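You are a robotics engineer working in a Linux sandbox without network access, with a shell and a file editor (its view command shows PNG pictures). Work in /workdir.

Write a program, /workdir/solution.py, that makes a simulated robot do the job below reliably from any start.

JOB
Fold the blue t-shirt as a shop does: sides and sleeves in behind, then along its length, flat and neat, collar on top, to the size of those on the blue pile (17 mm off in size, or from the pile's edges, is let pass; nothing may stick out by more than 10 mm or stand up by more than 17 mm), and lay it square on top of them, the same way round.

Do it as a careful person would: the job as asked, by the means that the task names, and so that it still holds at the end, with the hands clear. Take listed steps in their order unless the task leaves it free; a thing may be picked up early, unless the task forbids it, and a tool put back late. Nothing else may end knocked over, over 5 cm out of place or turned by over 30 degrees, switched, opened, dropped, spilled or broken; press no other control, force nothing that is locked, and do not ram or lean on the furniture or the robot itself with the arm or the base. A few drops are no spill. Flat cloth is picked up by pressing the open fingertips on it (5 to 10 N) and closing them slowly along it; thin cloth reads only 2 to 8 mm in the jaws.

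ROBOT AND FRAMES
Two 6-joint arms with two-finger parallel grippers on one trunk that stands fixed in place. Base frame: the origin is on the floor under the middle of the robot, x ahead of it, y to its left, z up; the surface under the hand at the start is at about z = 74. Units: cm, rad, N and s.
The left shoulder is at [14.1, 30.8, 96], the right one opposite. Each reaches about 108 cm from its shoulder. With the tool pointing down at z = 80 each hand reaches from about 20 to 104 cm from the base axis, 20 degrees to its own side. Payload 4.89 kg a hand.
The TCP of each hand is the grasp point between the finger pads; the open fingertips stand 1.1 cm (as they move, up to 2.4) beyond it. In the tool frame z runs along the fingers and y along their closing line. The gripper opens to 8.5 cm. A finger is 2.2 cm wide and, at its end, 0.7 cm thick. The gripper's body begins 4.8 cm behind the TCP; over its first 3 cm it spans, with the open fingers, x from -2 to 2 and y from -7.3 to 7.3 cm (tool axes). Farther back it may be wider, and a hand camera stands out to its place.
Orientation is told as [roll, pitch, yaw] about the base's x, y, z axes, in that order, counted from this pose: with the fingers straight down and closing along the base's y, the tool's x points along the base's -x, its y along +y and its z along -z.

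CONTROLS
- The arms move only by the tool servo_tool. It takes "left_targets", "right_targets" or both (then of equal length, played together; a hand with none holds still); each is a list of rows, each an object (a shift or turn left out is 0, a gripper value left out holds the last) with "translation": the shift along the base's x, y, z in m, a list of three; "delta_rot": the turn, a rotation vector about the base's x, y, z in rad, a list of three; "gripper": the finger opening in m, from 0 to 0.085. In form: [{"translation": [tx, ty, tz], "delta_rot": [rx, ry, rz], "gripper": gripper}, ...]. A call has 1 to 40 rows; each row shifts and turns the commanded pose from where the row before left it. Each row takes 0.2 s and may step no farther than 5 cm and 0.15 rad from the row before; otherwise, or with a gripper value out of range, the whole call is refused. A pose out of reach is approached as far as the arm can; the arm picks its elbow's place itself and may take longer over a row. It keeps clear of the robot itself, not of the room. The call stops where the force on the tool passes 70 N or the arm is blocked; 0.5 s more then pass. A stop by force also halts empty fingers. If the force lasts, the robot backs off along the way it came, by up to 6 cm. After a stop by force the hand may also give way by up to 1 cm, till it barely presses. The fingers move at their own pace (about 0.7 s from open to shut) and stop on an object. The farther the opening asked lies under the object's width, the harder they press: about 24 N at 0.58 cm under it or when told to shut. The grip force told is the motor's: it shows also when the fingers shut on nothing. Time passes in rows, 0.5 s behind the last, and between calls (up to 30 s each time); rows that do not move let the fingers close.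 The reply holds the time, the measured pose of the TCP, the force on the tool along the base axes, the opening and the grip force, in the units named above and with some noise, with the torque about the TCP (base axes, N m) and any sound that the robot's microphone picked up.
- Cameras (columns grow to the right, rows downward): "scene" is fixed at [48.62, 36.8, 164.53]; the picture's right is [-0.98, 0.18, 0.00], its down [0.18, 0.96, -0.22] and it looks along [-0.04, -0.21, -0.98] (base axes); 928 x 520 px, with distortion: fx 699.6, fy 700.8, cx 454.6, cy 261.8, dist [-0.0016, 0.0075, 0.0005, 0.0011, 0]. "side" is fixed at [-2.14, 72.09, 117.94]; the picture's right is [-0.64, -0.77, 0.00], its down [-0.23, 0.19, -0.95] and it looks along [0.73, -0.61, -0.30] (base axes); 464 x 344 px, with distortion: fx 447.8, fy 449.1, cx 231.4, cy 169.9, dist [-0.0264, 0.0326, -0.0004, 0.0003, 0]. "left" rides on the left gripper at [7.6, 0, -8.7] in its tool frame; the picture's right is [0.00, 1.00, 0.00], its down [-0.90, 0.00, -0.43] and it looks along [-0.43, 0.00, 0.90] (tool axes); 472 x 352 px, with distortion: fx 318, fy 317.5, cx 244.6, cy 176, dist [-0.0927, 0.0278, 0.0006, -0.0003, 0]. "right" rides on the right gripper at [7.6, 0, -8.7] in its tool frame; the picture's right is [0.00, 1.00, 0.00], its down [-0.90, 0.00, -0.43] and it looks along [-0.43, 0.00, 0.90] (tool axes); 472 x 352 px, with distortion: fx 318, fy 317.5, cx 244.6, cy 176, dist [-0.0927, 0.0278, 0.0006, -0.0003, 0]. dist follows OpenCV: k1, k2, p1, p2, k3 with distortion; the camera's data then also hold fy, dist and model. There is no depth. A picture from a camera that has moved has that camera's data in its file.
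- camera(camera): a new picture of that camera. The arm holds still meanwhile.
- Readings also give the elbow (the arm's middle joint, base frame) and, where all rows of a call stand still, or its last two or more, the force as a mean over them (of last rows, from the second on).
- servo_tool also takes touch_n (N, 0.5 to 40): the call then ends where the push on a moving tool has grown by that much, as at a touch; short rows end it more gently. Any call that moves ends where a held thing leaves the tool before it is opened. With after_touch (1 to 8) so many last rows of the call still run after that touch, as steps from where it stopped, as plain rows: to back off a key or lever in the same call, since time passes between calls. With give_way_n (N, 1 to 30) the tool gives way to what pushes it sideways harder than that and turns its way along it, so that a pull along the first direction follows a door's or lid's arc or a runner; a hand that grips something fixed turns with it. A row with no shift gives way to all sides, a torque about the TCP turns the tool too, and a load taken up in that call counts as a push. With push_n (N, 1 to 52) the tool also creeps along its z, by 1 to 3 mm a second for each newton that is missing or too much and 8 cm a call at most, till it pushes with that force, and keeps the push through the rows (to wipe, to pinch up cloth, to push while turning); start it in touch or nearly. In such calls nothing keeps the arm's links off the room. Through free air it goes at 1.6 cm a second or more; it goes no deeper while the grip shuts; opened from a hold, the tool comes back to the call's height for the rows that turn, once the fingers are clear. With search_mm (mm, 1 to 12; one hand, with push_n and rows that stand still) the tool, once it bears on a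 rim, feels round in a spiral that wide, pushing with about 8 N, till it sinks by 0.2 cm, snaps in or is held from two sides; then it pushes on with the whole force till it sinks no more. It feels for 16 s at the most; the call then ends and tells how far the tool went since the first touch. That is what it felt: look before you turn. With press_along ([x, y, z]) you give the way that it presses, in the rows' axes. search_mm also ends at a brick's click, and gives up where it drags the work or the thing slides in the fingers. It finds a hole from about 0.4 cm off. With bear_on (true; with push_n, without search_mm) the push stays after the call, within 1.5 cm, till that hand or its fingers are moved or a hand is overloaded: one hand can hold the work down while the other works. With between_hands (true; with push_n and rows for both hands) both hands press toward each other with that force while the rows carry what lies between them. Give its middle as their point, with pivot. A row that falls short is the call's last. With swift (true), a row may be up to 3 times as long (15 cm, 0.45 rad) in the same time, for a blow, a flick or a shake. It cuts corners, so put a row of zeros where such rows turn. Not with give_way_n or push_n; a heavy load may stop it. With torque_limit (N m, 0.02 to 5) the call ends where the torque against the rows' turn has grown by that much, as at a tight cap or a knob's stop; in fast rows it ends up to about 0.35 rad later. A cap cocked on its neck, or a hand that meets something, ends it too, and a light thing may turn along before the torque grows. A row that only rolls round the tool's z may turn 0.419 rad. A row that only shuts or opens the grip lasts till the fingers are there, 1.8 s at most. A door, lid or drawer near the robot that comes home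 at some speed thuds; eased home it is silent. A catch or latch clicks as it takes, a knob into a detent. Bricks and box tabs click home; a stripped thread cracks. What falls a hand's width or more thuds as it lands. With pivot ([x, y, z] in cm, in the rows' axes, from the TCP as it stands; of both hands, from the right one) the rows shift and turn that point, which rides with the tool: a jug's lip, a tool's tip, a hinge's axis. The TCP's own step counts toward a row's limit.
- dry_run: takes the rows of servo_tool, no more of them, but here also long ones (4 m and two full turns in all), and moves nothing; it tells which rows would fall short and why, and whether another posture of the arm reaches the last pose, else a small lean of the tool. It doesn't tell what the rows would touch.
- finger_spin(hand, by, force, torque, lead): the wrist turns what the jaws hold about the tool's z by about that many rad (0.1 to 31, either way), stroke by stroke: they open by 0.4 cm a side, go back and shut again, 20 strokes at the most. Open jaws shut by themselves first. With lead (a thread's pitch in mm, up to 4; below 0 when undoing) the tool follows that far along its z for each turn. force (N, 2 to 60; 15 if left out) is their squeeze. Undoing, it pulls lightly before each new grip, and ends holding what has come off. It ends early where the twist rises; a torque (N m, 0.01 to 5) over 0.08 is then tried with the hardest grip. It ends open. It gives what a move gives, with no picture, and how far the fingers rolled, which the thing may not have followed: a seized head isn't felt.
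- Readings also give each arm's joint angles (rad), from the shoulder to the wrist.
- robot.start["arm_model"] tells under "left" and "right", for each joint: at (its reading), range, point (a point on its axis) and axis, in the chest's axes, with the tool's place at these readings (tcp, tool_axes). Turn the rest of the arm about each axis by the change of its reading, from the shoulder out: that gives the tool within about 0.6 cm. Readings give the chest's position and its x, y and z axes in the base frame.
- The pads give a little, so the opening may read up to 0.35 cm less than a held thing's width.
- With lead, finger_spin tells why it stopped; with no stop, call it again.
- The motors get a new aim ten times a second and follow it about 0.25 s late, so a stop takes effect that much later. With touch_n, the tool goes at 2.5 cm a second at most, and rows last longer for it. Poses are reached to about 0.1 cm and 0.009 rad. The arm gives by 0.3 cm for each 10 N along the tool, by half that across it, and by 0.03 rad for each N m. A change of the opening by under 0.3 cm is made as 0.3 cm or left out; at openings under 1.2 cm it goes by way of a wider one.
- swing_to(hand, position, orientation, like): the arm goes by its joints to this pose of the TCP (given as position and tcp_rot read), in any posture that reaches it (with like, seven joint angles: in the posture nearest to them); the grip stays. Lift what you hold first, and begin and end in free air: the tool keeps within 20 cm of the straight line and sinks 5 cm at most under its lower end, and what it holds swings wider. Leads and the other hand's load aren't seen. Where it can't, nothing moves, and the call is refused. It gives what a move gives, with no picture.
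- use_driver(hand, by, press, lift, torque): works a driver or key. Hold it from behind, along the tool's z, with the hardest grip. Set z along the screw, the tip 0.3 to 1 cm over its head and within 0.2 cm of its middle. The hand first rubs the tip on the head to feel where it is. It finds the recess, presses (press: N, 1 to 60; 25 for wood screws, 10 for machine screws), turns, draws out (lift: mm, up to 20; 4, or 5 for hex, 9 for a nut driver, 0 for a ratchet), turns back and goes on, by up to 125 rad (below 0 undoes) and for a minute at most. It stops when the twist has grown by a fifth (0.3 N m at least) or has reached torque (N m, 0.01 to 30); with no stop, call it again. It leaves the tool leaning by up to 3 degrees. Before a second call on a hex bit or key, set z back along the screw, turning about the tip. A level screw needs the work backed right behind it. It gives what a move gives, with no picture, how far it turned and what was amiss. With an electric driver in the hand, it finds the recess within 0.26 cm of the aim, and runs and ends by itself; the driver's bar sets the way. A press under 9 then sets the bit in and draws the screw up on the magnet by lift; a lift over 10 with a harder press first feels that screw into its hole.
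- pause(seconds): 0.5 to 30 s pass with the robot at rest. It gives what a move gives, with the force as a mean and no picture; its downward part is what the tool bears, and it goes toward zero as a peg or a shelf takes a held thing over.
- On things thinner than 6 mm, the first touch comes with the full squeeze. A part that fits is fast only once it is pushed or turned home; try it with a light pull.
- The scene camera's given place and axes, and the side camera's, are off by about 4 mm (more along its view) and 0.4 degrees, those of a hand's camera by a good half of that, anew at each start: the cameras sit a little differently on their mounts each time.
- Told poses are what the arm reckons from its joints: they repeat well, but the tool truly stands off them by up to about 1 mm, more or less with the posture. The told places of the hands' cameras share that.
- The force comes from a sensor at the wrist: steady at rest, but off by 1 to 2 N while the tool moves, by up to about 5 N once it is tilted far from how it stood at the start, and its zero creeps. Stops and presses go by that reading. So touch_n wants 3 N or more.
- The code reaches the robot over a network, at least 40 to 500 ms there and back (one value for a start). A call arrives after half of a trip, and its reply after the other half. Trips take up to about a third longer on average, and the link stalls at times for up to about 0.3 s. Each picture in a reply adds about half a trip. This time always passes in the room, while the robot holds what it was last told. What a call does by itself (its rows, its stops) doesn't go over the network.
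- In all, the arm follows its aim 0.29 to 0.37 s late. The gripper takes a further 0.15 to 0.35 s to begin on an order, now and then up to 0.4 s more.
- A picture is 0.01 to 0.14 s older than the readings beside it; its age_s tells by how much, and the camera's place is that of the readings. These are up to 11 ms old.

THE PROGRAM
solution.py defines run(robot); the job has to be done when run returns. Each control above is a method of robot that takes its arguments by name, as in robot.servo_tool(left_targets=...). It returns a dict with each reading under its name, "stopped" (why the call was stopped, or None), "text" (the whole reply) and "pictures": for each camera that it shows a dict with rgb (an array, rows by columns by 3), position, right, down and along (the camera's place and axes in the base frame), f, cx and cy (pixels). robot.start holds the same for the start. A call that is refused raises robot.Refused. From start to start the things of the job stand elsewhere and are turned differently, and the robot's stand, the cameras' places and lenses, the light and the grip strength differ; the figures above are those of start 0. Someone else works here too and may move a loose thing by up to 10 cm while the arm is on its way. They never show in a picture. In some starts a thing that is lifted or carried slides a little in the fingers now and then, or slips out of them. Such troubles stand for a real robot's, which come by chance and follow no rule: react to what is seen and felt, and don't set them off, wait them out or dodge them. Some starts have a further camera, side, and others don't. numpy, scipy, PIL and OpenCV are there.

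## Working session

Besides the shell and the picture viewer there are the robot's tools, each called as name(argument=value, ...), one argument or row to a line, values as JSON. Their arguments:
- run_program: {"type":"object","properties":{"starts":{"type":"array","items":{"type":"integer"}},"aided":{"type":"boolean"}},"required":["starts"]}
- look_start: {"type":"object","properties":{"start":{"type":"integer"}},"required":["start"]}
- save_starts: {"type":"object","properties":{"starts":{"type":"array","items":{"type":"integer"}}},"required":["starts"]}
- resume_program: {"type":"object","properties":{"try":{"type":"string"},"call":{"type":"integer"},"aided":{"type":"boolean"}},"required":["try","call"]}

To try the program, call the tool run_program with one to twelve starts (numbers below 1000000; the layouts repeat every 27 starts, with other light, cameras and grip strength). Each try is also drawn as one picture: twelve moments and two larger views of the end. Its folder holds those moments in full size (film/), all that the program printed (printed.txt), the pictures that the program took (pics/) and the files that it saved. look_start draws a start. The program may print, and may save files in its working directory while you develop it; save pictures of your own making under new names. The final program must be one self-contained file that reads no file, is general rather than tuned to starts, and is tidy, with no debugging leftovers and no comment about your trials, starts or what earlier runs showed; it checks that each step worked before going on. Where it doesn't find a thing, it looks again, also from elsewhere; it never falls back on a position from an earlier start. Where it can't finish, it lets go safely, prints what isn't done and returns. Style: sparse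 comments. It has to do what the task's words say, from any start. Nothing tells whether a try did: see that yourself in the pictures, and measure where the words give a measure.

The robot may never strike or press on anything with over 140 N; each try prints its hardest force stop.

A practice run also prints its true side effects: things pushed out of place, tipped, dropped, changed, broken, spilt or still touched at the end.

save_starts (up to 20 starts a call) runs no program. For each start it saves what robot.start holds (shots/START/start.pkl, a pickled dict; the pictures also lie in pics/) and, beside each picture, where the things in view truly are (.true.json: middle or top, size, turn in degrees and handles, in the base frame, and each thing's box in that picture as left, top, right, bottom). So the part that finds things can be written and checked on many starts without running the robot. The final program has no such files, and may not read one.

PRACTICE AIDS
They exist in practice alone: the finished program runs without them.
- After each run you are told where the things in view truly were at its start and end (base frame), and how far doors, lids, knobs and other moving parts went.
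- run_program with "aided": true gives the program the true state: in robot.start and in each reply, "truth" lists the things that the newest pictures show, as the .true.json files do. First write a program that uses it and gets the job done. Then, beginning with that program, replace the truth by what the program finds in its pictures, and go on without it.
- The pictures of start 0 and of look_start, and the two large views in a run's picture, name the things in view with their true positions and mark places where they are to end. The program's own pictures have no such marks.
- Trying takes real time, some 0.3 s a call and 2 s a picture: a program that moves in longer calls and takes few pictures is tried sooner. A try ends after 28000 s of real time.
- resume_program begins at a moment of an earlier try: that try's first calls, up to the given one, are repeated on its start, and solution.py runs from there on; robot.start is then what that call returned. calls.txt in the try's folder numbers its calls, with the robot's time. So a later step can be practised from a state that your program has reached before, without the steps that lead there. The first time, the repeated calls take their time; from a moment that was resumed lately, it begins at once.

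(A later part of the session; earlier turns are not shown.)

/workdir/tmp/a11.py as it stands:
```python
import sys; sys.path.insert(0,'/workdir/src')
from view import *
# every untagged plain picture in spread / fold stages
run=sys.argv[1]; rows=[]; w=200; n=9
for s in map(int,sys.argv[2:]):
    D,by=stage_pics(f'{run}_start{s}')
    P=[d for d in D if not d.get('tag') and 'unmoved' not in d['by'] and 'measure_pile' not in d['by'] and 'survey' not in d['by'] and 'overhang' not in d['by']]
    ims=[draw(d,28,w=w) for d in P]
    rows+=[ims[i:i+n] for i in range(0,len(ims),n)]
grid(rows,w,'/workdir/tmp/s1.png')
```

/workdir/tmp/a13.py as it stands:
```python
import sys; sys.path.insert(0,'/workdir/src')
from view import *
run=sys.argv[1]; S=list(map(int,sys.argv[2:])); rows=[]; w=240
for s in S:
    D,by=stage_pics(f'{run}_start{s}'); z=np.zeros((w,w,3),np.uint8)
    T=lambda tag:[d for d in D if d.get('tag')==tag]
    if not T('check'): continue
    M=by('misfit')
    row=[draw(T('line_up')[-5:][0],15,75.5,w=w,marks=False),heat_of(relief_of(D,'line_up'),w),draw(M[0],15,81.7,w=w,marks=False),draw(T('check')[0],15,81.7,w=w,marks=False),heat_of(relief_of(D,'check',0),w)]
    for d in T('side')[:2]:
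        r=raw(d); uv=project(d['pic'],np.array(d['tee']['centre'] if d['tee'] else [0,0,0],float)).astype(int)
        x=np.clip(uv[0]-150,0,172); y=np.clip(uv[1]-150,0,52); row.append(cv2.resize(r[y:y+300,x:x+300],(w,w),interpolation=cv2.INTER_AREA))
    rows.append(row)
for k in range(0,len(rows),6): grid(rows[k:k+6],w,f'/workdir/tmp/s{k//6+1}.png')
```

View /workdir/tmp/s1.png

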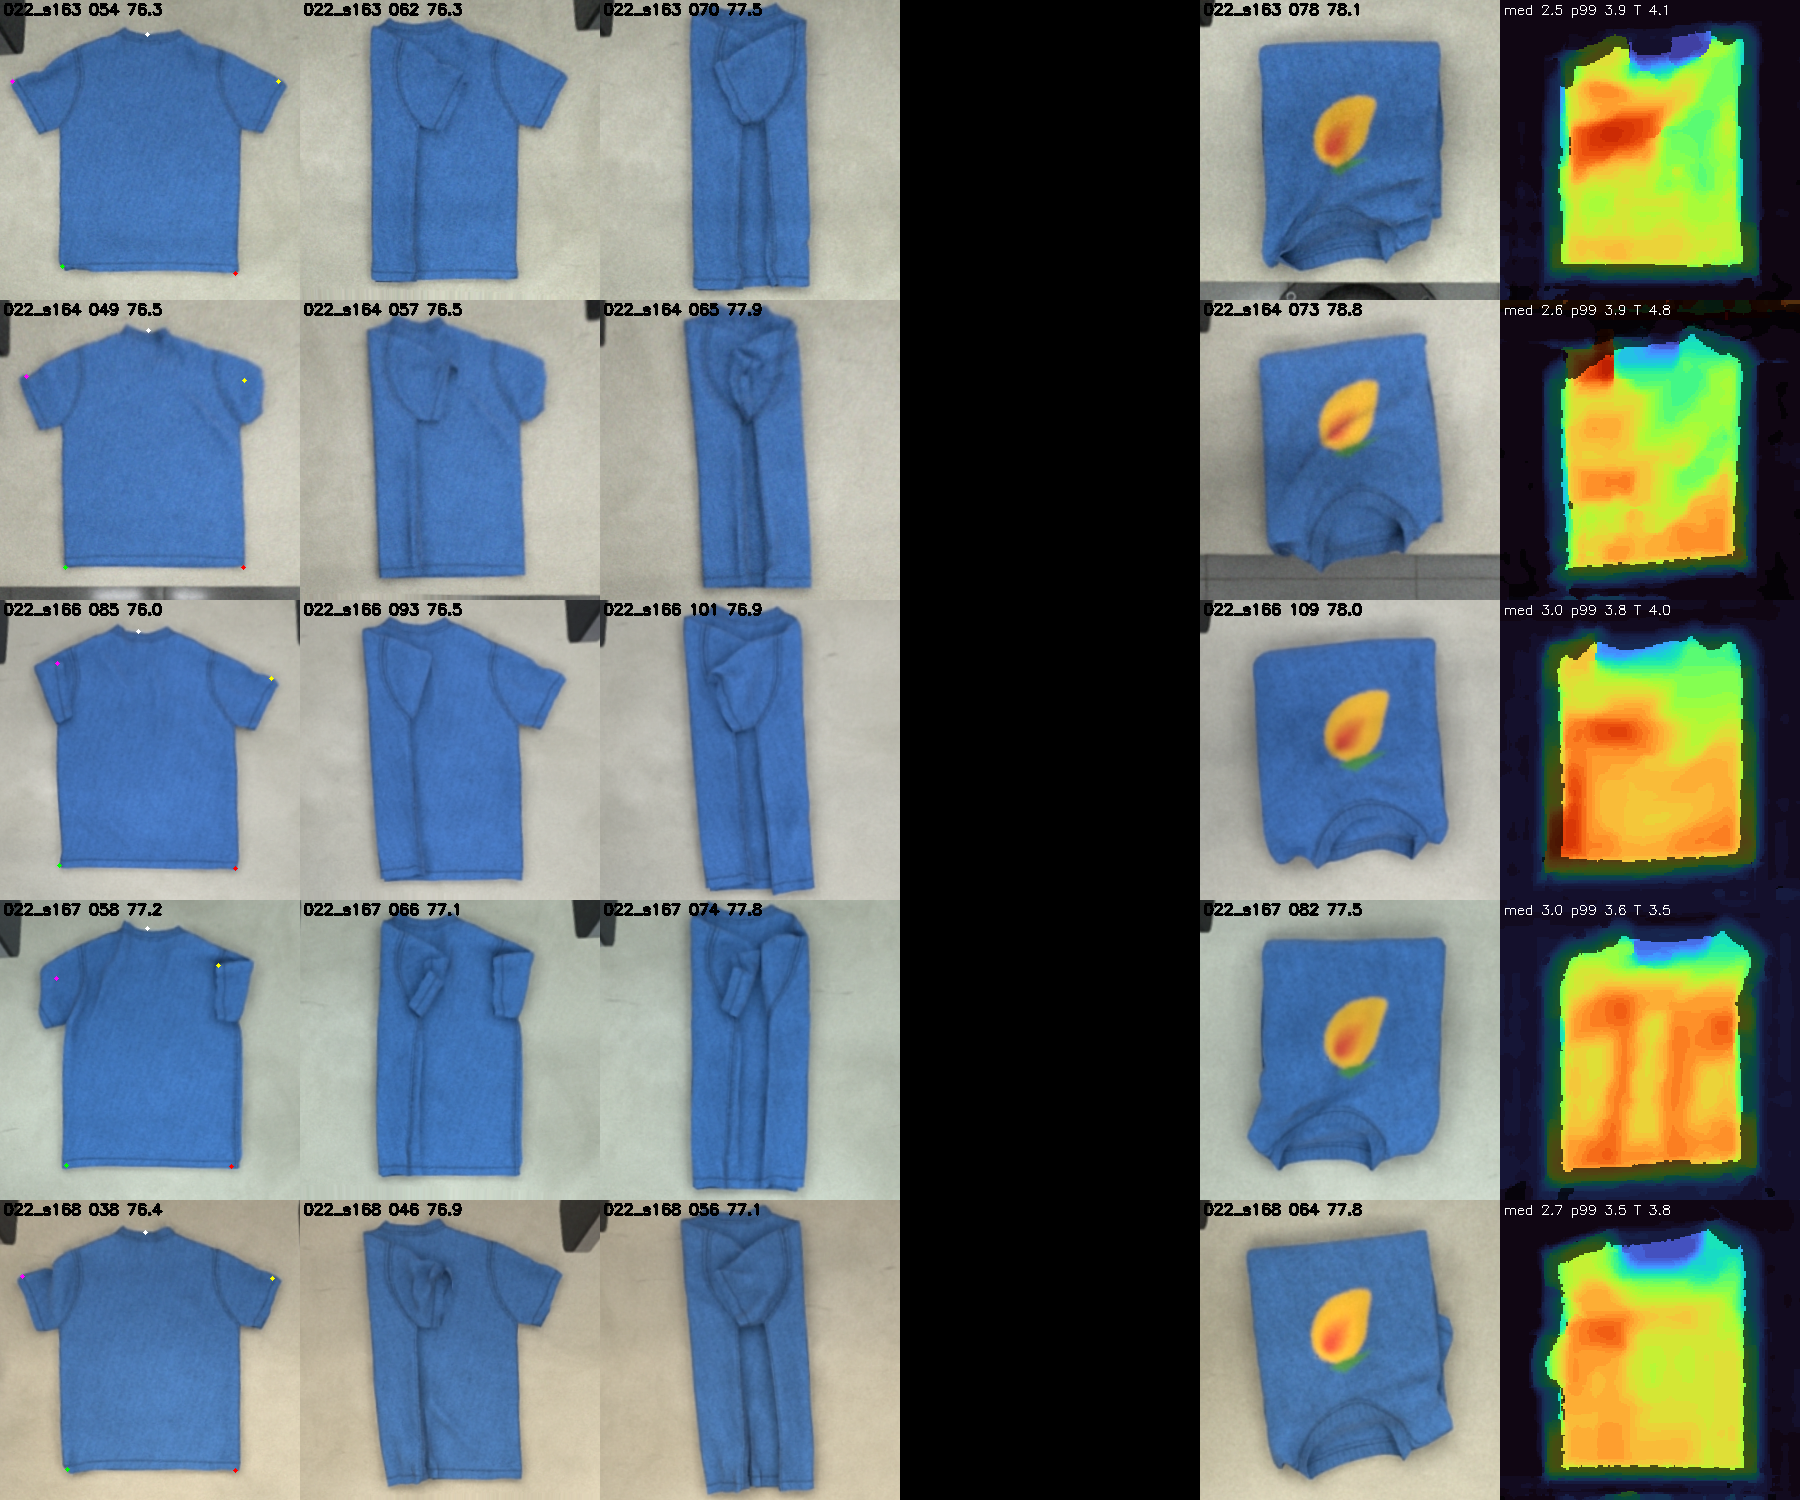

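View /workdir/tmp/s2.png

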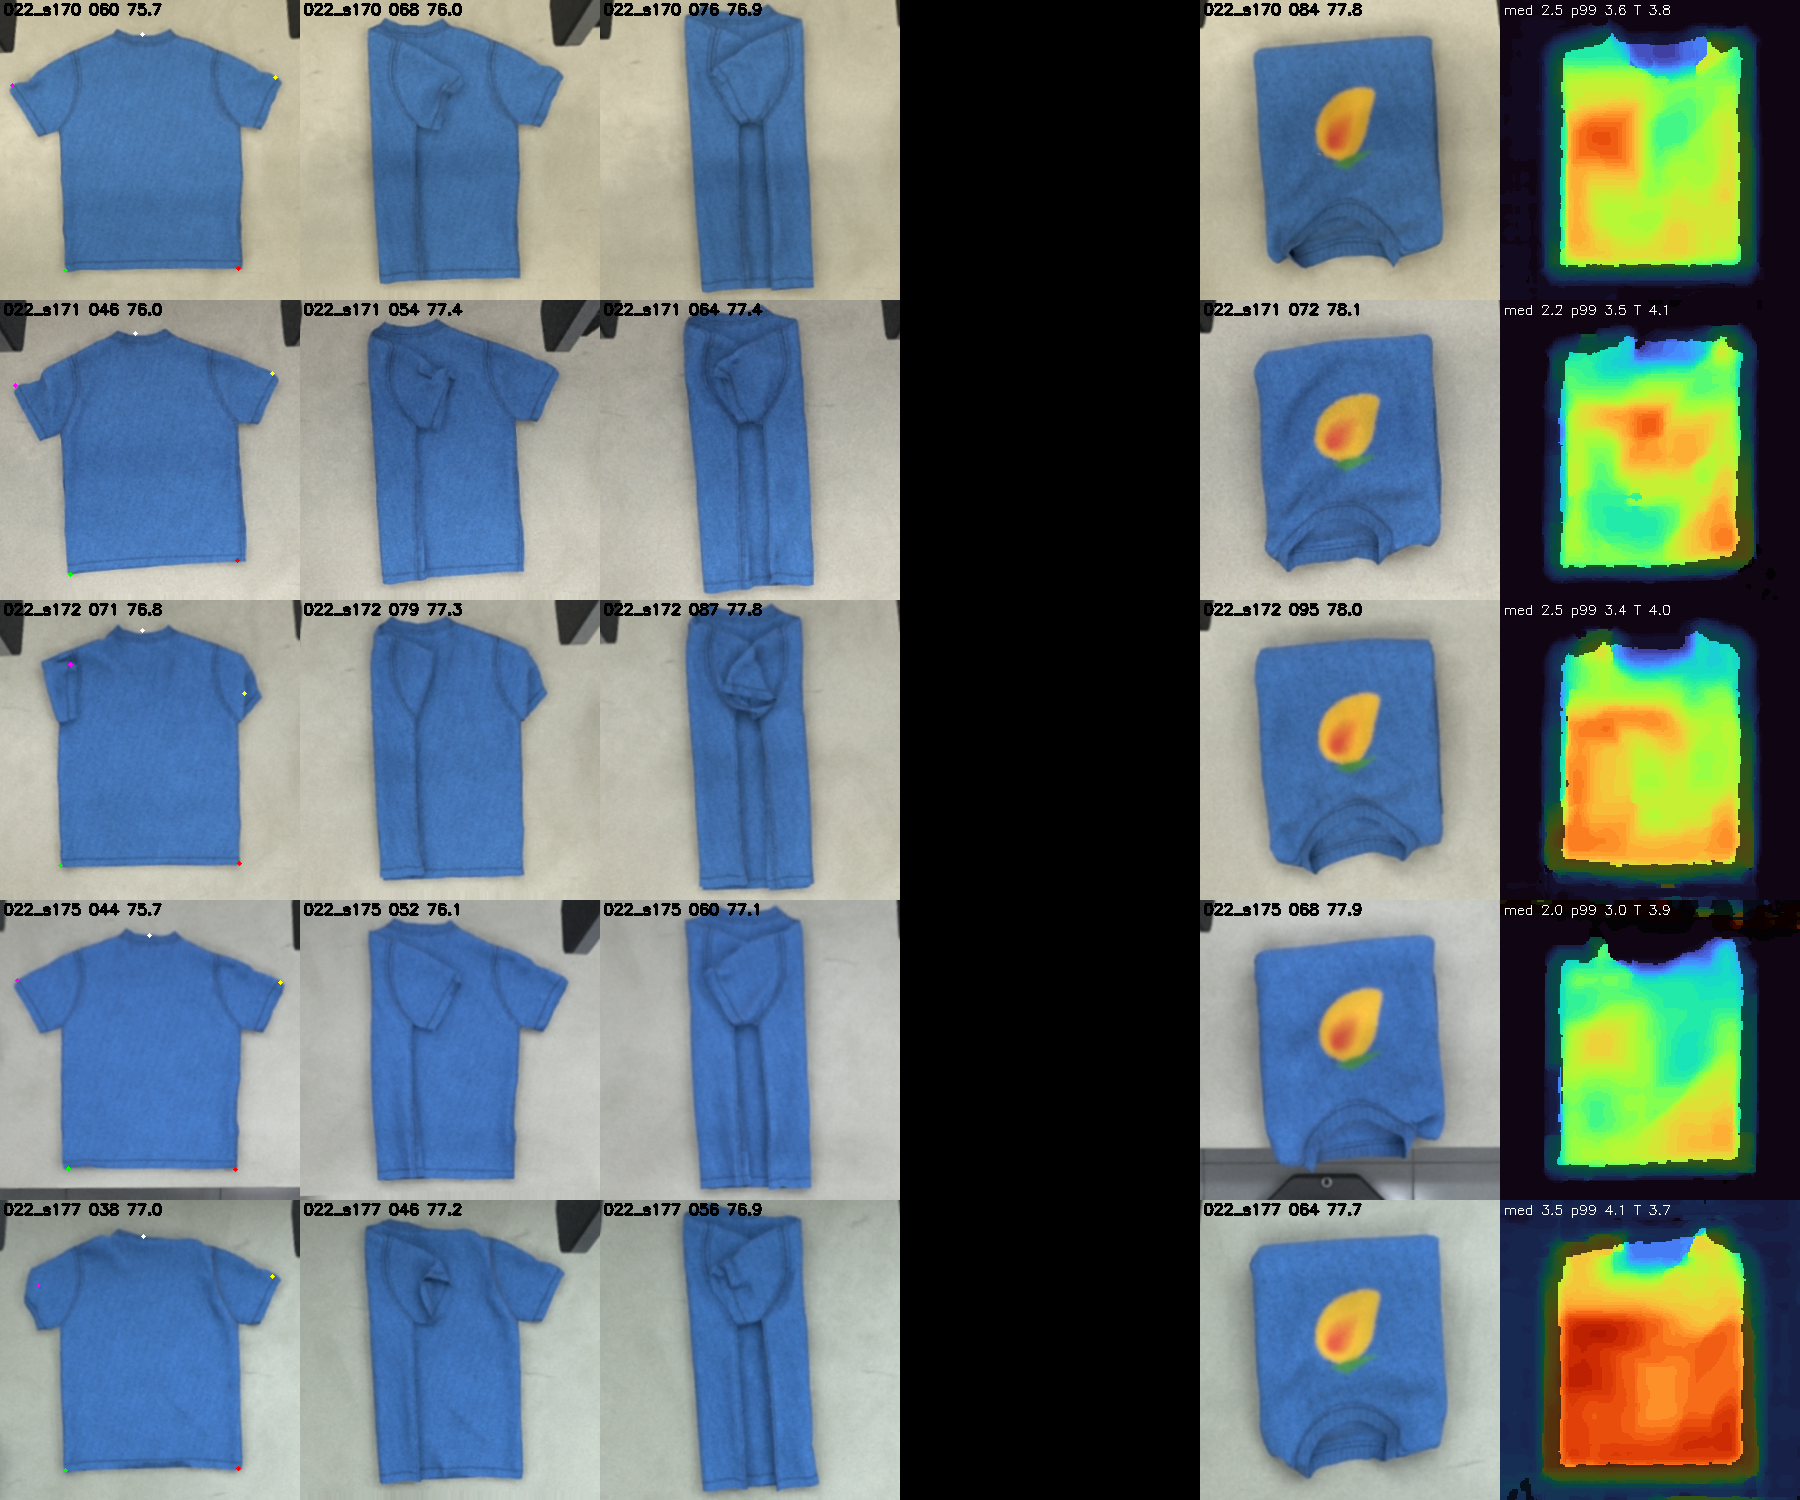

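```bash
cd /workdir && python3 tmp/a13.py 023 162 169 173 176 182 187 191 185 178 195 2>&1 | tail -3; ls -la tmp/s1.png tmp/s2.png
```

```text
-rw-r--r-- 1 agent agent 3123139 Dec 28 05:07 tmp/s1.png
-rw-r--r-- 1 agent agent 1483551 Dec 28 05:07 tmp/s2.png
```

View /workdir/tmp/s1.png

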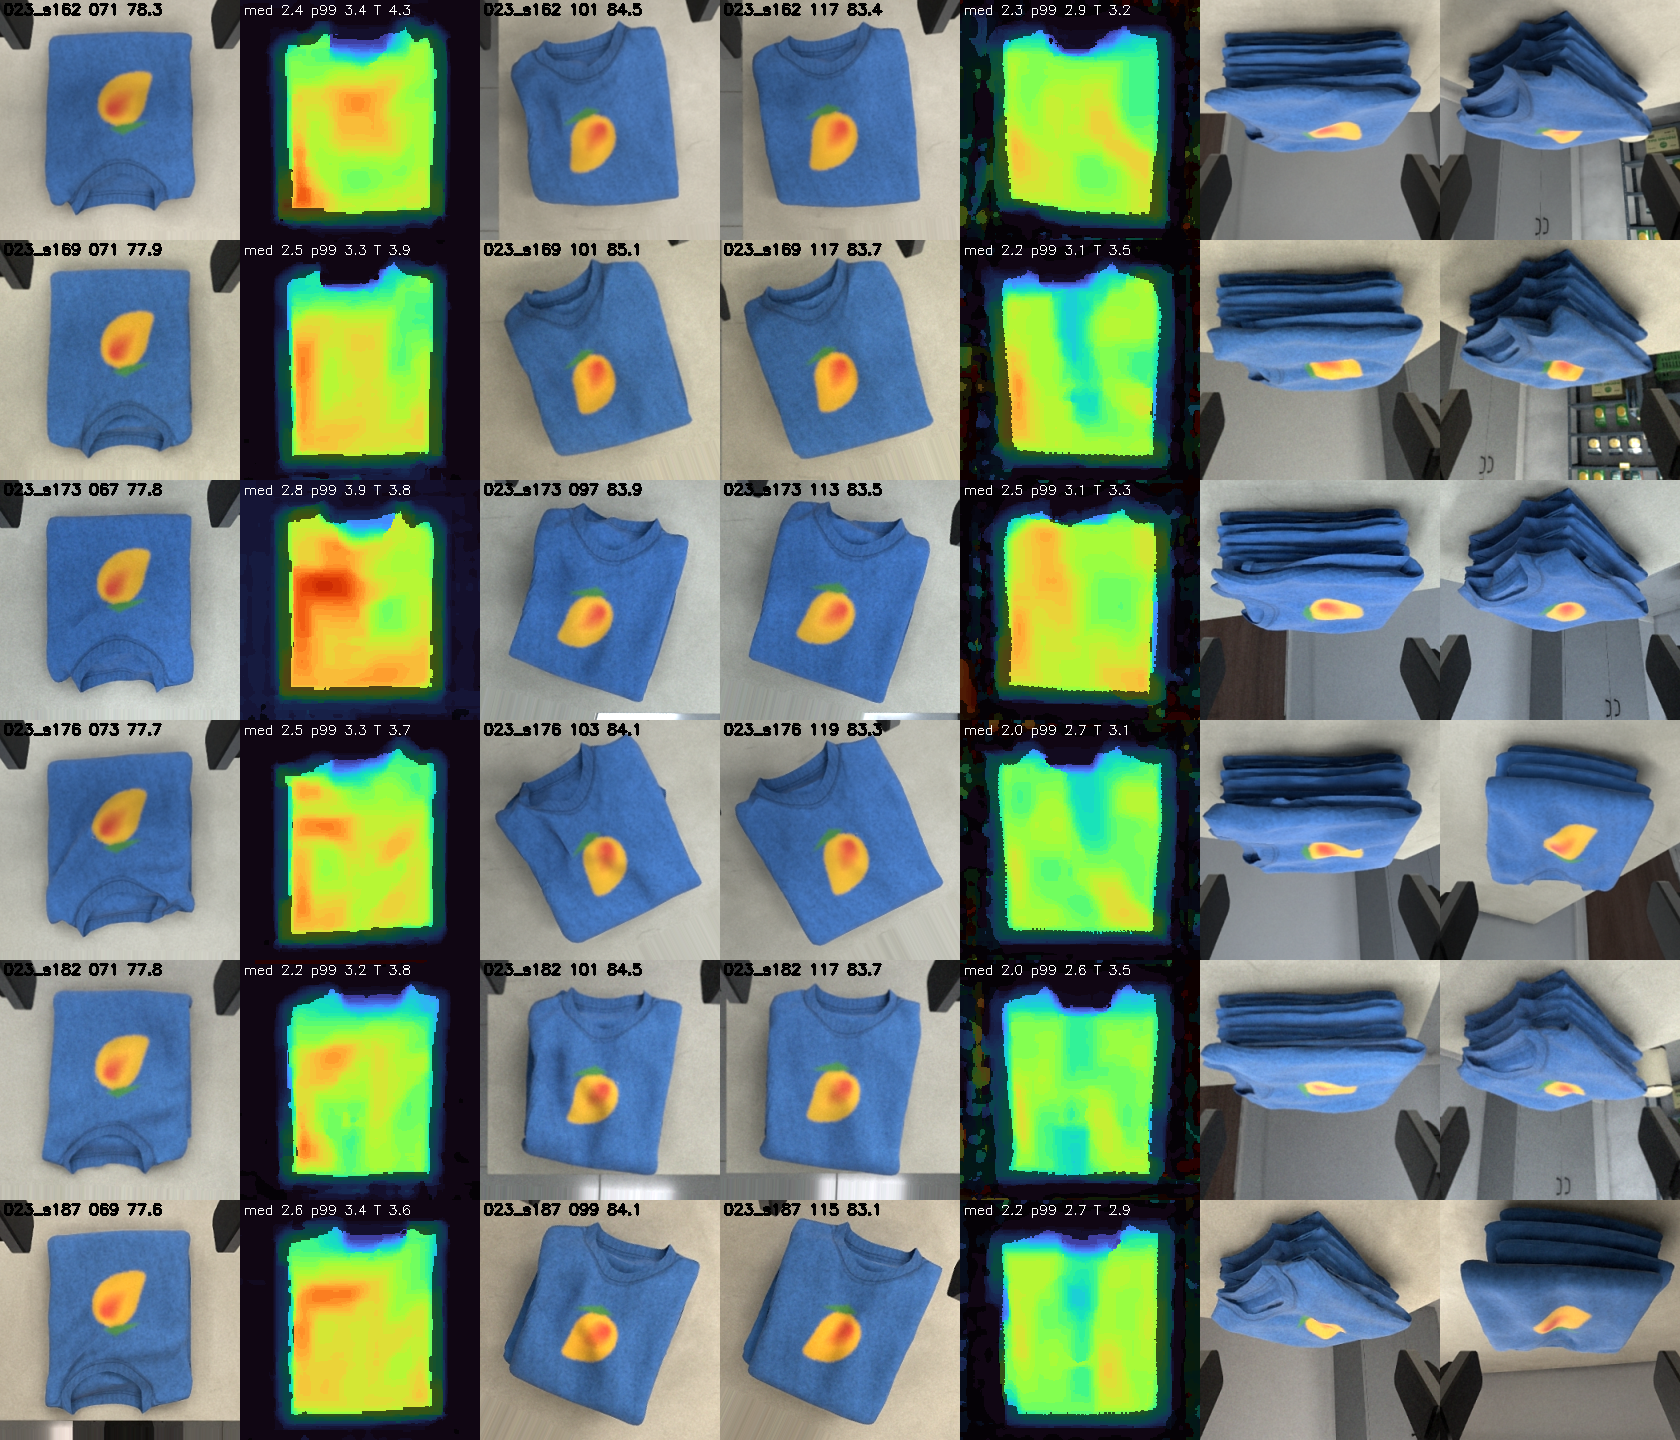

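View /workdir/tmp/s2.png

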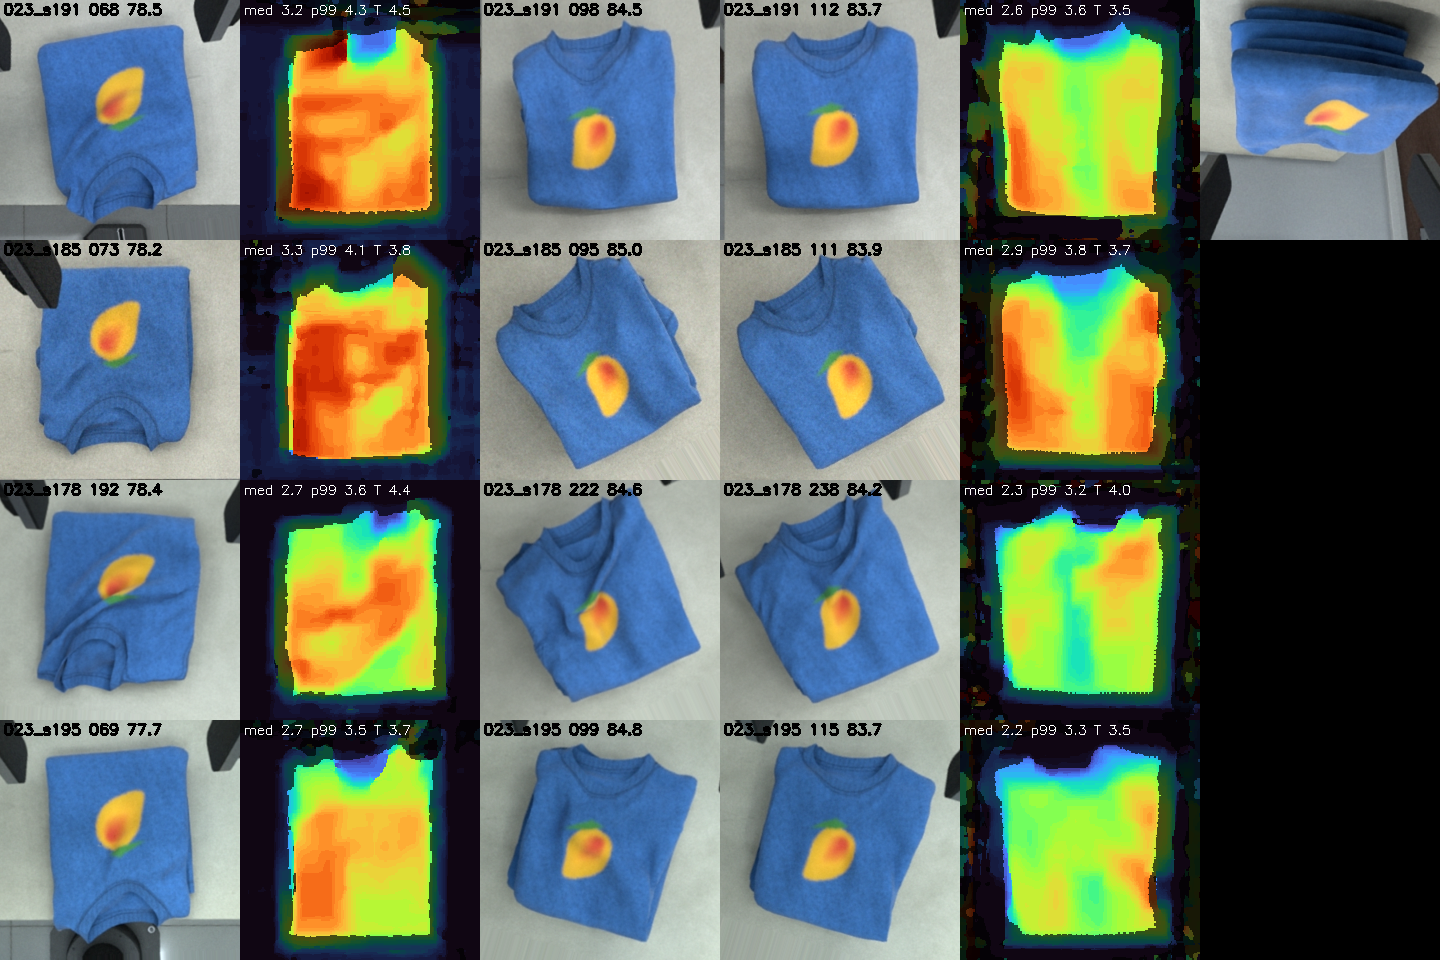

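```bash
cd /workdir && python3 tmp/a11.py 023 165 178 180 2>&1 | tail -3; for s in 165 178 180; do echo == $s; grep -v "^\[....\] #" runs/023_start$s/log.txt | grep -v "changed\|survey\|smooth\|touch at" | cut -c1-230; done
```

```text
== 165
[  26] pile [56.86, 66.2] -23.88 18.2 22.23 80.6 [0.33, -4.13]
[  26] edge, spot 24.0 [34.0, 0.0]
[  34] spread 0 340.28 [] 0 None 19.35
[ 329] span 28.47 1 False
[ 461] spread 1 1207.36 [0.93, 0.82, 0.82] 0.93 None 12.25
[ 461] flat? [3.43, 2.98, 2.8, 2.53, 2.45, 2.19, 1.9] 42.12 [0.82, 0.86, 0.9, 0.98, 0.95, 0.88] [19.92, 20.85] 1207.36
[ 482] stretch 29.27 29.93 2.16 True
[ 531] spread 2 1221.68 [0.95, 0.81, 0.8] 0.95 None 12.23
[ 531] flat? [3.11, 2.66, 2.93, 3.02, 2.66, 2.21, 1.85] 42.48 [0.81, 0.85, 0.9, 1.0, 0.96, 0.91] [20.75, 20.36] 1221.68
[ 658] span 28.08 -1 True
[ 797] spread 3 1377.0 [0.96, 0.8, 0.77] 0.96 None 10.65
[ 797] flat? [0.4, 0.4, 0.4, 0.4, 0.2, 0.4, 0.8] 43.68 [0.93, 0.96, 0.99, 1.03, 1.0, 0.96] [21.22, 18.98] 1377.0
[ 797] beyond 1 [7.35, 11.68] [2.0, 34.6]
[ 917] kept [-0.12, -0.32, 0.25]
[ 917] beyond 1 [-0.53, -1.19] [2.0, 34.6]
[ 917] first crease 0.0 -0.34
[ 917] beyond -1 [7.95, 10.15] [2.0, 29.6]
[1039] kept [0.48, 0.88, 0.0]
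[1039] beyond -1 [0.06, 0.27] [2.0, 29.6]
[1039] widths [16.62, 16.62, 17.02, 17.82, 18.02, 18.22, 18.62]
[1039] strip [56.12, -0.09] -1.57 17.41 43.27
[1220] package [40.96, 0.15] 178.02 19.02 23.31 [-0.28, -1.96] 0.93 0.2
[1220] again: the folded shirt isn't of the pile's size and shape
[1224] spread 0 423.88 [] 0 [42.89, 0.38] 5.36
[1470] trouble the shirt slipped from the fingers or the arm was stopped
[1485] spread 1 403.84 [] 0 [42.2, 6.11] 6.25
[1824] span 30.05 1 False
[1964] spread 2 761.28 [0.77, 0.77] 0.77 None 27.45
[2117] span 36.71 1 False
[2185] spread 3 1353.12 [0.93, 0.79, 0.73] 0.93 [57.23, 5.67] 10.05
[2185] flat? [2.25, 1.67, 1.67, 1.86, 2.0, 2.25, 1.42] 41.87 [0.93, 0.97, 0.98, 0.95, 0.93, 0.9] [24.34, 22.93] 1353.12
[2199] stretch 30.47 30.17 1.71 True
[2225] spread 4 1377.2 [0.92, 0.79, 0.76] 0.92 [57.4, 5.51] 10.15
[2225] flat? [0.98, 0.54, 0.46, 0.16, 0.68, 1.37, 0.35] 41.48 [0.92, 0.96, 0.97, 0.94, 0.93, 0.88] [24.42, 23.93] 1377.2
[2380] span 29.26 -1 True
[2534] spread 5 1286.44 [0.93, 0.81, 0.81] 0.93 None 9.45
[2534] flat? [0.73, 1.12, 0.95, 1.12, 0.92, 1.34, 1.54] 43.45 [0.9, 0.97, 1.01, 1.01, 0.95, 0.9] [18.65, 20.79] 1286.44
[2552] stretch 31.13 31.0 1.3 True
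[2579] spread 6 1293.76 [0.94, 0.84, 0.82] 0.94 None 9.37
[2579] flat? [0.74, 0.54, 0.54, 0.35, 0.33, 0.15, 0.93] 43.01 [0.88, 0.95, 0.99, 1.0, 0.94, 0.9] [19.28, 20.38] 1293.76
[2579] beyond 1 [7.21, 9.98] [2.0, 31.1]
[2677] kept [0.15, 0.16, 0.24]
[2677] beyond 1 [-0.35, -0.19] [2.0, 31.1]
[2677] first crease 0.02 -0.22
[2677] beyond -1 [8.21, 12.42] [2.0, 30.6]
[2840] kept [0.29, 1.69, 0.02]
[2840] beyond -1 [0.1, -0.34] [2.0, 30.6]
[2840] widths [16.52, 17.12, 17.67, 18.29, 18.73, 18.09, 19.33]
[2840] strip [54.52, 2.83] 5.87 18.0 43.48
[3058] package [40.26, 3.26] 97.15 22.63 22.6 [-3.35, -3.97] 0.85 0.77
[3058] again: the folded shirt isn't of the pile's size and shape
[3062] spread 0 461.04 [] 0 [44.06, -0.27] 3.73
[3229] span 28.18 1 False
[3329] spread 1 878.72 [0.89, 0.87, 0.75] 0.89 None 17.85
[3329] flat? [3.28, 2.72, 2.56, 2.4, 2.12, 2.28, 2.96] 38.29 [0.55, 0.58, 0.58, 0.83, 0.9, 0.83] [15.48, 3.45] 878.72
[3343] stretch 29.56 29.78 2.02 True
[3375] spread 2 905.24 [0.93, 0.86, 0.78] 0.93 None 19.0
[3498] span 28.52 -1 True
[3657] spread 3 1094.2 [0.95, 0.83, 0.76] 0.95 None 0.95
[3672] stretch 31.74 31.18 1.21 True
[3700] spread 4 1095.04 [0.95, 0.82, 0.8] 0.95 None 1.37
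[3816] span 30.26 -1 True
[3957] spread 5 1084.16 [0.96, 0.8, 0.75] 0.96 None 10.05
[3957] flat? [0.2, 0.2, 0.2, 0.4, 0.4, 0.8, 1.4] 39.05 [0.79, 0.87, 0.87, 0.92, 0.91, 0.78] [14.34, 13.06] 1084.16
[4066] span 30.1 -1 True
[4188] spread 6 1091.16 [0.96, 0.83, 0.79] 0.96 None 10.45
[4188] flat? [-0.03, 0.17, -0.03, 0.17, 0.37, 0.58, 1.58] 38.57 [0.79, 0.86, 0.85, 0.9, 0.9, 0.81] [14.68, 13.14] 1091.16
[4332] span 27.84 1 False
[4424] spread 7 1030.88 [0.91, 0.88, 0.85] 0.91 None 18.45
[4424] flat? [-1.84, -2.42, -2.84, -3.43, -3.43, -3.63, -3.43] 31.11 [0.65, 0.71, 0.73, 0.67, 0.67, 0.67] [17.61, 16.49] 1030.88
[4558] span 30.34 1 True
[4631] spread 8 1180.16 [0.87, 0.86, 0.72] 0.87 None 10.65
[4631] flat? [13.04, 3.09, 1.48, 2.11, 2.74, 3.32, -0.99] 37.47 [0.79, 0.83, 0.86, 0.86, 0.87, 0.84] [23.34, 22.03] 1180.16
[4643] stretch 28.95 29.87 2.32 True
[4668] spread 9 1181.0 [0.91, 0.91, 0.72] 0.91 None 11.47
[4668] flat? [13.4, 2.14, 0.87, 1.39, 2.02, 2.77, -1.1] 37.62 [0.79, 0.83, 0.86, 0.87, 0.88, 0.84] [23.57, 21.81] 1181.0
[4768] span 37.46 1 False
[4847] spread 10 984.16 [0.94, 0.82, 0.62] 0.94 [60.82, 9.13] 23.89
[4865] stretch 28.03 26.7 3.2 True
[4893] spread 11 1052.6 [0.93, 0.78, 0.68] 0.93 [60.54, 8.28] 24.46
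[4989] span 28.99 1 True
[5076] spread 12 1046.32 [0.89, 0.86, 0.82] 0.89 None 14.85
[5076] flat? [1.31, 1.49, 2.09, 2.9, 3.7, 4.5, 5.09] 38.85 [0.62, 0.9, 0.91, 0.91, 0.91, 0.9] [14.67, 12.09] 1046.32
[5089] stretch 30.21 28.04 2.78 True
[5120] spread 13 1032.08 [0.93, 0.88, 0.83] 0.93 None 15.88
[5120] flat? [0.97, 0.98, 1.57, 2.17, 2.98, 3.58, 2.97] 37.56 [0.59, 0.85, 0.86, 0.86, 0.87, 0.89] [15.56, 11.19] 1032.08
[5241] span 28.52 1 True
[5313] spread 14 1111.92 [0.94, 0.78, 0.77] 0.94 None 13.85
[5313] flat? [0.15, 0.35, 0.75, 0.95, 1.56, 2.15, 2.76] 40.62 [0.86, 0.89, 0.91, 0.95, 0.95, 0.82] [14.21, 12.84] 1111.92
[5325] stretch 31.58 30.23 1.69 True
[5348] spread 15 1111.12 [0.95, 0.81, 0.76] 0.95 None 14.67
[5348] flat? [0.17, 0.37, 0.37, -0.02, 0.18, 0.98, 1.77] 39.73 [0.85, 0.87, 0.89, 0.93, 0.93, 0.8] [14.63, 13.39] 1111.12
== 178
[  29] pile [44.17, 67.56] 24.07 18.19 22.33 80.08 [0.35, -4.16]
[  29] edge, spot 19.2 [34.0, 0.0]
[  35] spread 0 332.32 [] 0 None 21.73
[ 319] span 27.72 1 False
[ 453] spread 1 1155.24 [0.92, 0.83, 0.82] 0.92 None 18.45
[ 453] flat? [4.26, 3.46, 3.1, 2.83, 2.92, 2.74, 2.47] 41.87 [0.8, 0.85, 0.9, 0.99, 0.93, 0.86] [17.88, 20.19] 1155.24
[ 472] stretch 28.93 29.44 2.33 True
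[ 516] spread 2 1171.92 [0.93, 0.84, 0.83] 0.93 None 18.19
[ 516] flat? [1.82, 0.75, 1.36, 2.45, 2.07, 1.9, 1.09] 41.12 [0.78, 0.83, 0.87, 0.97, 0.94, 0.86] [18.66, 19.41] 1171.92
[ 639] span 28.13 -1 True
[ 820] spread 3 1340.12 [0.85, 0.82, 0.82] 0.85 None 6.31
[ 923] span 47.12 1 False
[1013] spread 4 1183.08 [0.94, 0.81, 0.78] 0.94 None 25.05
[1013] flat? [0.79, 0.59, 0.79, 0.59, 0.59, 0.39, 0.59] 34.17 [0.79, 0.8, 0.8, 0.8, 0.81, 0.8] [24.03, 24.42] 1183.08
[1026] stretch 31.57 31.7 1.02 True
[1061] spread 5 1190.76 [0.95, 0.82, 0.8] 0.95 None 24.93
[1061] flat? [0.58, -0.02, -0.02, 0.18, -0.02, -0.21, 0.18] 34.03 [0.79, 0.8, 0.8, 0.8, 0.8, 0.79] [23.88, 24.55] 1190.76
[1157] span 29.48 -1 True
[1292] spread 6 1347.12 [0.96, 0.74] 0.96 None 15.05
[1292] flat? [0.58, 0.38, 0.58, 0.38, 0.18, 0.38, 0.19] 43.01 [0.93, 0.98, 1.01, 0.99, 0.98, 0.94] [19.21, 18.6] 1347.12
[1292] beyond 1 [7.15, 10.71] [2.0, 34.6]
[1439] kept [0.35, -0.05, 0.41]
[1439] beyond 1 [-1.4, -1.24] [2.0, 34.6]
[1439] first crease 0.01 -1.1
[1439] beyond -1 [7.7, 9.73] [2.0, 34.1]
[1617] kept [0.21, 1.82, 0.03]
[1617] beyond -1 [0.69, -2.08] [2.0, 34.1]
[1617] widths [17.24, 17.04, 17.24, 17.04, 16.84, 16.64, 16.84]
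[1617] strip [55.98, 0.8] 3.28 17.04 43.08
[1848] package [40.57, 0.45] -179.69 17.0 23.57 [-0.32, -2.61] 0.85 1.15
[1848] again: the folded shirt isn't of the pile's size and shape
[1852] spread 0 379.64 [] 0 [43.22, 0.74] 9.56
[2065] spread 1 368.56 [] 0 [43.03, 0.72] 9.31
[2202] spread 2 370.6 [] 0 [43.21, 0.62] 9.18
[2417] span 22.45 1 False
[2584] spread 3 563.88 [] 0 None 36.05
[2667] span 37.29 1 False
[2748] spread 4 1275.52 [0.88, 0.81, 0.78] 0.88 [57.21, 7.65] 15.65
[2748] flat? [1.78, 1.49, 1.97, 2.75, 3.29, 4.25, 2.94] 40.55 [0.9, 0.93, 0.96, 0.89, 0.9, 0.87] [23.48, 23.25] 1275.52
[2761] stretch 30.31 28.7 2.45 True
[2801] spread 5 1293.12 [0.9, 0.83, 0.78] 0.9 [57.65, 7.45] 16.08
[2801] flat? [2.07, 1.68, 1.63, 2.02, 3.04, 1.97, 0.42] 40.53 [0.9, 0.93, 0.95, 0.9, 0.9, 0.87] [23.95, 22.74] 1293.12
[2949] span 28.23 -1 True
[3097] spread 6 1240.2 [0.95, 0.85, 0.79] 0.95 None 15.65
[3097] flat? [0.55, 0.55, 0.55, 0.95, 0.95, 1.15, 1.55] 42.76 [0.84, 0.9, 0.94, 1.0, 0.97, 0.92] [18.04, 19.75] 1240.2
[3116] stretch 31.54 31.02 1.29 True
[3156] spread 7 1256.52 [0.98, 0.9, 0.87] 0.98 None 15.73
[3156] flat? [0.36, -0.02, -0.04, -0.44, -0.44, -0.24, -0.24] 42.1 [0.84, 0.89, 0.92, 0.98, 0.96, 0.9] [18.16, 19.85] 1256.52
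[3289] span 30.14 -1 True
[3402] spread 8 1297.72 [0.96, 0.73] 0.96 None 15.25
[3402] flat? [-0.0, 0.2, 0.2, 0.2, 0.2, 0.4, 0.8] 42.72 [0.91, 0.94, 0.97, 1.0, 0.97, 0.92] [18.13, 17.27] 1297.72
[3402] beyond 1 [7.49, 8.99] [2.0, 33.1]
[3555] kept [0.07, -0.13, 0.25]
[3555] beyond 1 [-0.98, -3.29] [2.0, 33.1]
[3555] first crease -0.06 -0.46
[3555] beyond -1 [8.19, 6.33] [2.0, 34.6]
[3693] kept [0.31, 0.71, -0.37]
[3693] beyond -1 [0.06, 0.2] [2.0, 34.6]
[3693] widths [16.44, 17.01, 17.05, 16.64, 17.23, 17.25, 18.25]
[3693] strip [55.69, -1.06] -3.37 16.85 42.53
[3888] package [41.15, 0.05] 175.43 18.67 22.67 [0.27, -3.55] 0.91 0.14
[3909] bump 1.1 2.7 3.42 -2.09 5
[3909] off stage -36.33 -25.06 -2.73 26.43
[3909] slide left 1.04 [41.15, 0.05] [45.4, 15.47] -2.73
[4093] package [45.14, 14.76] 18.91 18.67 22.8 [0.2, -3.34] 0.89 0.33
[4093] off stage -23.75 -16.45 0.01 26.43
[4093] slide left -0.17 [45.14, 14.76] [52.87, 42.6] 0.01
[4200] pile [44.13, 67.56] 24.05 18.27 22.22 80.08 [0.36, -4.11]
[4205] package [52.7, 42.31] 19.36 18.64 22.64 [0.15, -3.01] 0.9 0.41
[4206] off stage -0.21 -0.2 -0.0 26.46
[4380] on pile [-0.08, 0.07] 1.81 19.34 22.04 [0.6, 0.49] [[1.37, 0.88], [0.07, -0.17]]
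[4553] pat 1 True
[4580] pat -1 True
[4630] bump 1.2 2.4 -4.64 3.89 5
[4696] bump 0.7 2.3 6.11 -3.36 5
[4699] on pile [-1.16, 0.51] 0.04 19.62 22.59 [-0.57, 1.25] [[-0.01, 2.28], [0.59, -0.31]]
[4699] again: the shirt doesn't lie square on the pile
[4703] take off False True
[4871] pile [44.3, 67.55] 23.54 18.29 22.34 80.08 [0.43, -4.19]
[4879] spread 0 390.56 [] 0 [45.04, 12.72] 13.78
[4989] span 29.22 1 False
[5078] spread 1 713.44 [0.82, 0.79] 0.82 None 28.85
[5162] span 30.31 -1 True
[5249] spread 2 1246.68 [0.82, 0.8, 0.8] 0.82 [58.5, -6.12] 16.25
[5359] span 37.19 1 False
== 180
[  30] pile [58.51, 72.61] -7.36 18.26 22.34 80.07 [0.36, -4.23]
[  30] edge, spot 39.2 [46.0, 0.0]
[  36] spread 0 336.16 [] 0 None 20.6
[ 421] span 26.82 1 False
[ 553] spread 1 984.84 [0.81, 0.76, 0.72] 0.81 [78.79, -3.81] 12.85
[ 707] span 30.31 1 True
[ 797] spread 2 1390.4 [0.92, 0.77, 0.77] 0.92 None 8.25
[ 797] flat? [2.31, 1.63, 1.39, 1.0, 0.81, 0.66, 0.62] 42.55 [0.91, 0.96, 1.0, 1.0, 0.97, 0.92] [23.11, 24.67] 1390.4
[ 809] stretch 30.72 31.45 1.44 True
[ 836] spread 3 1386.88 [0.9, 0.83, 0.76] 0.9 None 8.46
[ 836] flat? [2.63, 1.18, 0.49, 0.43, 0.1, -0.34, 0.3] 42.39 [0.9, 0.95, 1.0, 0.98, 0.96, 0.91] [23.2, 24.14] 1386.88
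[ 942] span 35.05 1 False
[1019] spread 4 1280.36 [0.94, 0.82, 0.74] 0.94 [70.95, -8.22] 11.65
[1019] flat? [2.12, 1.51, 1.51, 1.71, 2.31, 2.73, 1.93] 41.61 [0.9, 0.96, 0.94, 0.97, 0.93, 0.89] [17.35, 22.24] 1280.36
[1033] stretch 30.6 29.86 1.87 True
[1064] spread 5 1299.12 [0.93, 0.81, 0.75] 0.93 [72.06, -8.04] 11.55
[1064] flat? [1.49, 1.07, 0.68, 0.69, 1.07, 2.09, 0.68] 41.63 [0.9, 0.96, 0.94, 0.96, 0.93, 0.89] [16.91, 23.0] 1299.12
[1200] span 29.58 1 True
[1276] spread 6 1336.84 [0.92, 0.86, 0.8] 0.92 None 9.05
[1276] flat? [0.79, 0.99, 0.99, 0.79, 0.59, 0.79, 1.39] 42.63 [0.9, 0.96, 1.0, 1.01, 0.97, 0.91] [23.25, 17.78] 1336.84
[1289] stretch 31.3 31.35 1.15 True
[1314] spread 7 1348.4 [0.94, 0.87, 0.8] 0.94 None 8.96
[1314] flat? [0.78, 0.58, 0.38, 0.18, -0.02, -0.22, 0.38] 42.69 [0.89, 0.95, 1.0, 1.0, 0.97, 0.92] [23.75, 17.48] 1348.4
[1314] beyond 1 [7.24, 14.16] [2.0, 30.6]
[1427] kept [0.12, 0.13, 0.38]
[1427] beyond 1 [-0.48, 1.23] [2.0, 30.6]
[1427] first crease 0.07 -0.21
[1427] beyond -1 [8.12, 10.64] [2.0, 31.6]
[1571] kept [1.0, 0.6, 0.21]
[1571] beyond -1 [-2.29, -1.36] [2.0, 31.6]
[1571] widths [14.8, 14.8, 15.2, 15.8, 16.2, 16.4, 16.0]
[1571] again: the sides were not folded in evenly
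[1590] spread 0 649.88 [0.64, 0.61] 0.64 None 9.53
[1729] span 45.41 1 False
[1834] spread 1 671.24 [0.69, 0.66] 0.69 None 29.93
[1992] span 47.08 1 False
[2073] spread 2 704.44 [0.72, 0.66] 0.72 None 25.31
[2198] trouble the shirt slipped from the fingers or the arm was stopped
[2204] spread 3 509.52 [] 0 [55.62, 26.24] 6.45
[2423] span 38.11 1 False
[2524] spread 4 1005.64 [0.92, 0.83, 0.8] 0.92 [78.86, -10.83] 22.05
[2644] span 24.43 1 True
[2732] spread 5 1093.68 [0.95, 0.79, 0.77] 0.95 None 11.65
[2732] flat? [3.16, 4.74, 5.95, 5.36, 4.95, 4.76, 4.95] 41.46 [0.89, 0.92, 0.96, 0.93, 0.91, 0.87] [15.14, 18.07] 1093.68
[2749] stretch 27.16 27.22 3.2 True
[2792] spread 6 1124.72 [0.9, 0.88, 0.85] 0.9 None 12.65
[2792] flat? [1.4, 2.19, 2.99, 3.59, 3.59, 2.99, 3.59] 39.61 [0.85, 0.93, 0.89, 0.91, 0.89, 0.85] [14.03, 18.1] 1124.72
[2943] span 38.3 1 False
[3071] spread 7 1104.8 [0.91, 0.86, 0.79] 0.91 None 16.84
[3071] flat? [0.59, 1.19, 1.19, 1.39, 1.39, 1.39, 1.39] 35.03 [0.78, 0.78, 0.78, 0.78, 0.78, 0.79] [23.3, 21.87] 1104.8
[3085] stretch 31.03 30.81 1.39 True
[3127] spread 8 1115.16 [0.94, 0.88, 0.8] 0.94 None 17.23
[3127] flat? [0.99, 0.79, 0.19, -0.01, -0.01, -0.01, -0.21] 34.42 [0.77, 0.76, 0.76, 0.76, 0.76, 0.77] [23.61, 22.18] 1115.16
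[3280] span 29.25 -1 True
[3388] spread 9 1379.04 [0.95, 0.8, 0.75] 0.95 [75.28, -0.41] 7.85
[3388] flat? [0.6, 0.4, 0.4, 0.4, 0.4, 0.6, 0.4] 43.05 [0.94, 0.98, 1.01, 1.0, 0.99, 0.94] [19.76, 21.04] 1379.04
[3499] span 29.02 1 True
[3595] spread 10 1430.88 [0.95, 0.77, 0.74] 0.95 None 8.45
[3595] flat? [0.29, 0.68, 0.29, 0.48, 0.48, 0.48, 0.48] 43.3 [0.95, 0.99, 1.01, 1.02, 0.98, 0.94] [24.36, 20.04] 1430.88
[3595] beyond 1 [7.3, 15.03] [2.0, 32.1]
[3788] kept [0.76, -0.26, 0.81]
[3788] beyond 1 [-2.66, -2.13] [2.0, 32.1]
[3788] first crease 0.03 -2.49
[3788] beyond -1 [6.68, 9.82] [2.0, 33.1]
[3957] kept [0.23, 0.63, -0.31]
[3957] beyond -1 [-0.4, -1.68] [2.0, 33.1]
[3957] widths [16.15, 16.18, 16.38, 16.35, 15.98, 15.98, 16.15]
[3957] again: the sides were not folded in evenly
[3975] spread 0 676.36 [0.68, 0.67] 0.68 None 9.34
[4181] span 47.04 1 False
[4281] spread 1 673.52 [0.64, 0.61] 0.64 None 27.85
[4447] span 43.22 1 False
[4527] spread 2 617.48 [] 0 None 28.7
[4621] span 37.37 1 False
[4689] spread 3 1219.36 [0.95, 0.77, 0.76] 0.95 None 13.85
[4689] flat? [4.39, 3.79, 3.59, 3.39, 3.39, 3.79, 3.99] 42.48 [0.9, 0.95, 0.98, 0.97, 0.99, 0.93] [14.42, 21.81] 1219.36
[4703] stretch 28.52 28.58 2.54 True
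[4735] spread 4 1243.12 [0.96, 0.78, 0.77] 0.96 None 14.28
[4735] flat? [2.58, 2.58, 1.99, 2.38, 2.38, 1.79, 2.59] 42.05 [0.89, 0.94, 0.99, 0.97, 0.96, 0.92] [14.29, 22.59] 1243.12
[4855] span 27.28 -1 True
[4977] spread 5 1260.2 [0.96, 0.85, 0.82] 0.96 None 0.71
[4977] flat? [0.67, 0.66, 0.86, 1.06, 1.06, 1.06, 1.27] 42.71 [0.92, 0.96, 1.01, 0.99, 0.97, 0.92] [14.87, 17.47] 1260.2
[4992] stretch 31.34 31.14 1.23 True
[5016] spread 6 1269.32 [0.97, 0.88, 0.83] 0.97 None 1.2
[5016] flat? [0.62, 0.62, 0.44, -0.36, -0.2, -0.36, -0.4] 41.52 [0.9, 0.94, 0.98, 0.97, 0.95, 0.91] [15.47, 17.93] 1269.32
[5100] span 30.29 -1 True
[5187] spread 7 1301.36 [0.97, 0.83, 0.77] 0.97 None 8.25
[5187] flat? [1.0, 0.6, 0.8, 0.8, 1.0, 1.2, 1.4] 42.5 [0.93, 0.97, 1.0, 0.99, 0.97, 0.94] [17.12, 18.28] 1301.36
[5200] stretch 31.42 31.09 1.26 True
[5226] spread 8 1314.6 [0.96, 0.82, 0.78] 0.96 None 8.52
[5226] flat? [0.8, 0.4, 0.6, 0.4, 0.6, 0.6, 0.6] 42.3 [0.92, 0.97, 0.99, 0.99, 0.97, 0.93] [17.01, 18.79] 1314.6
[5226] beyond 1 [7.22, 8.43] [2.0, 34.6]
[5304] kept [0.1, 0.1, 0.45]
[5304] beyond 1 [-1.29, -1.08] [2.0, 34.6]
[5304] first crease 0.01 -0.8
[5304] beyond -1 [7.61, 9.55] [2.0, 33.6]
[5359] kept [0.11, -0.09, 0.0]
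[5359] beyond -1 [7.1, 8.85] [2.0, 33.6]
```

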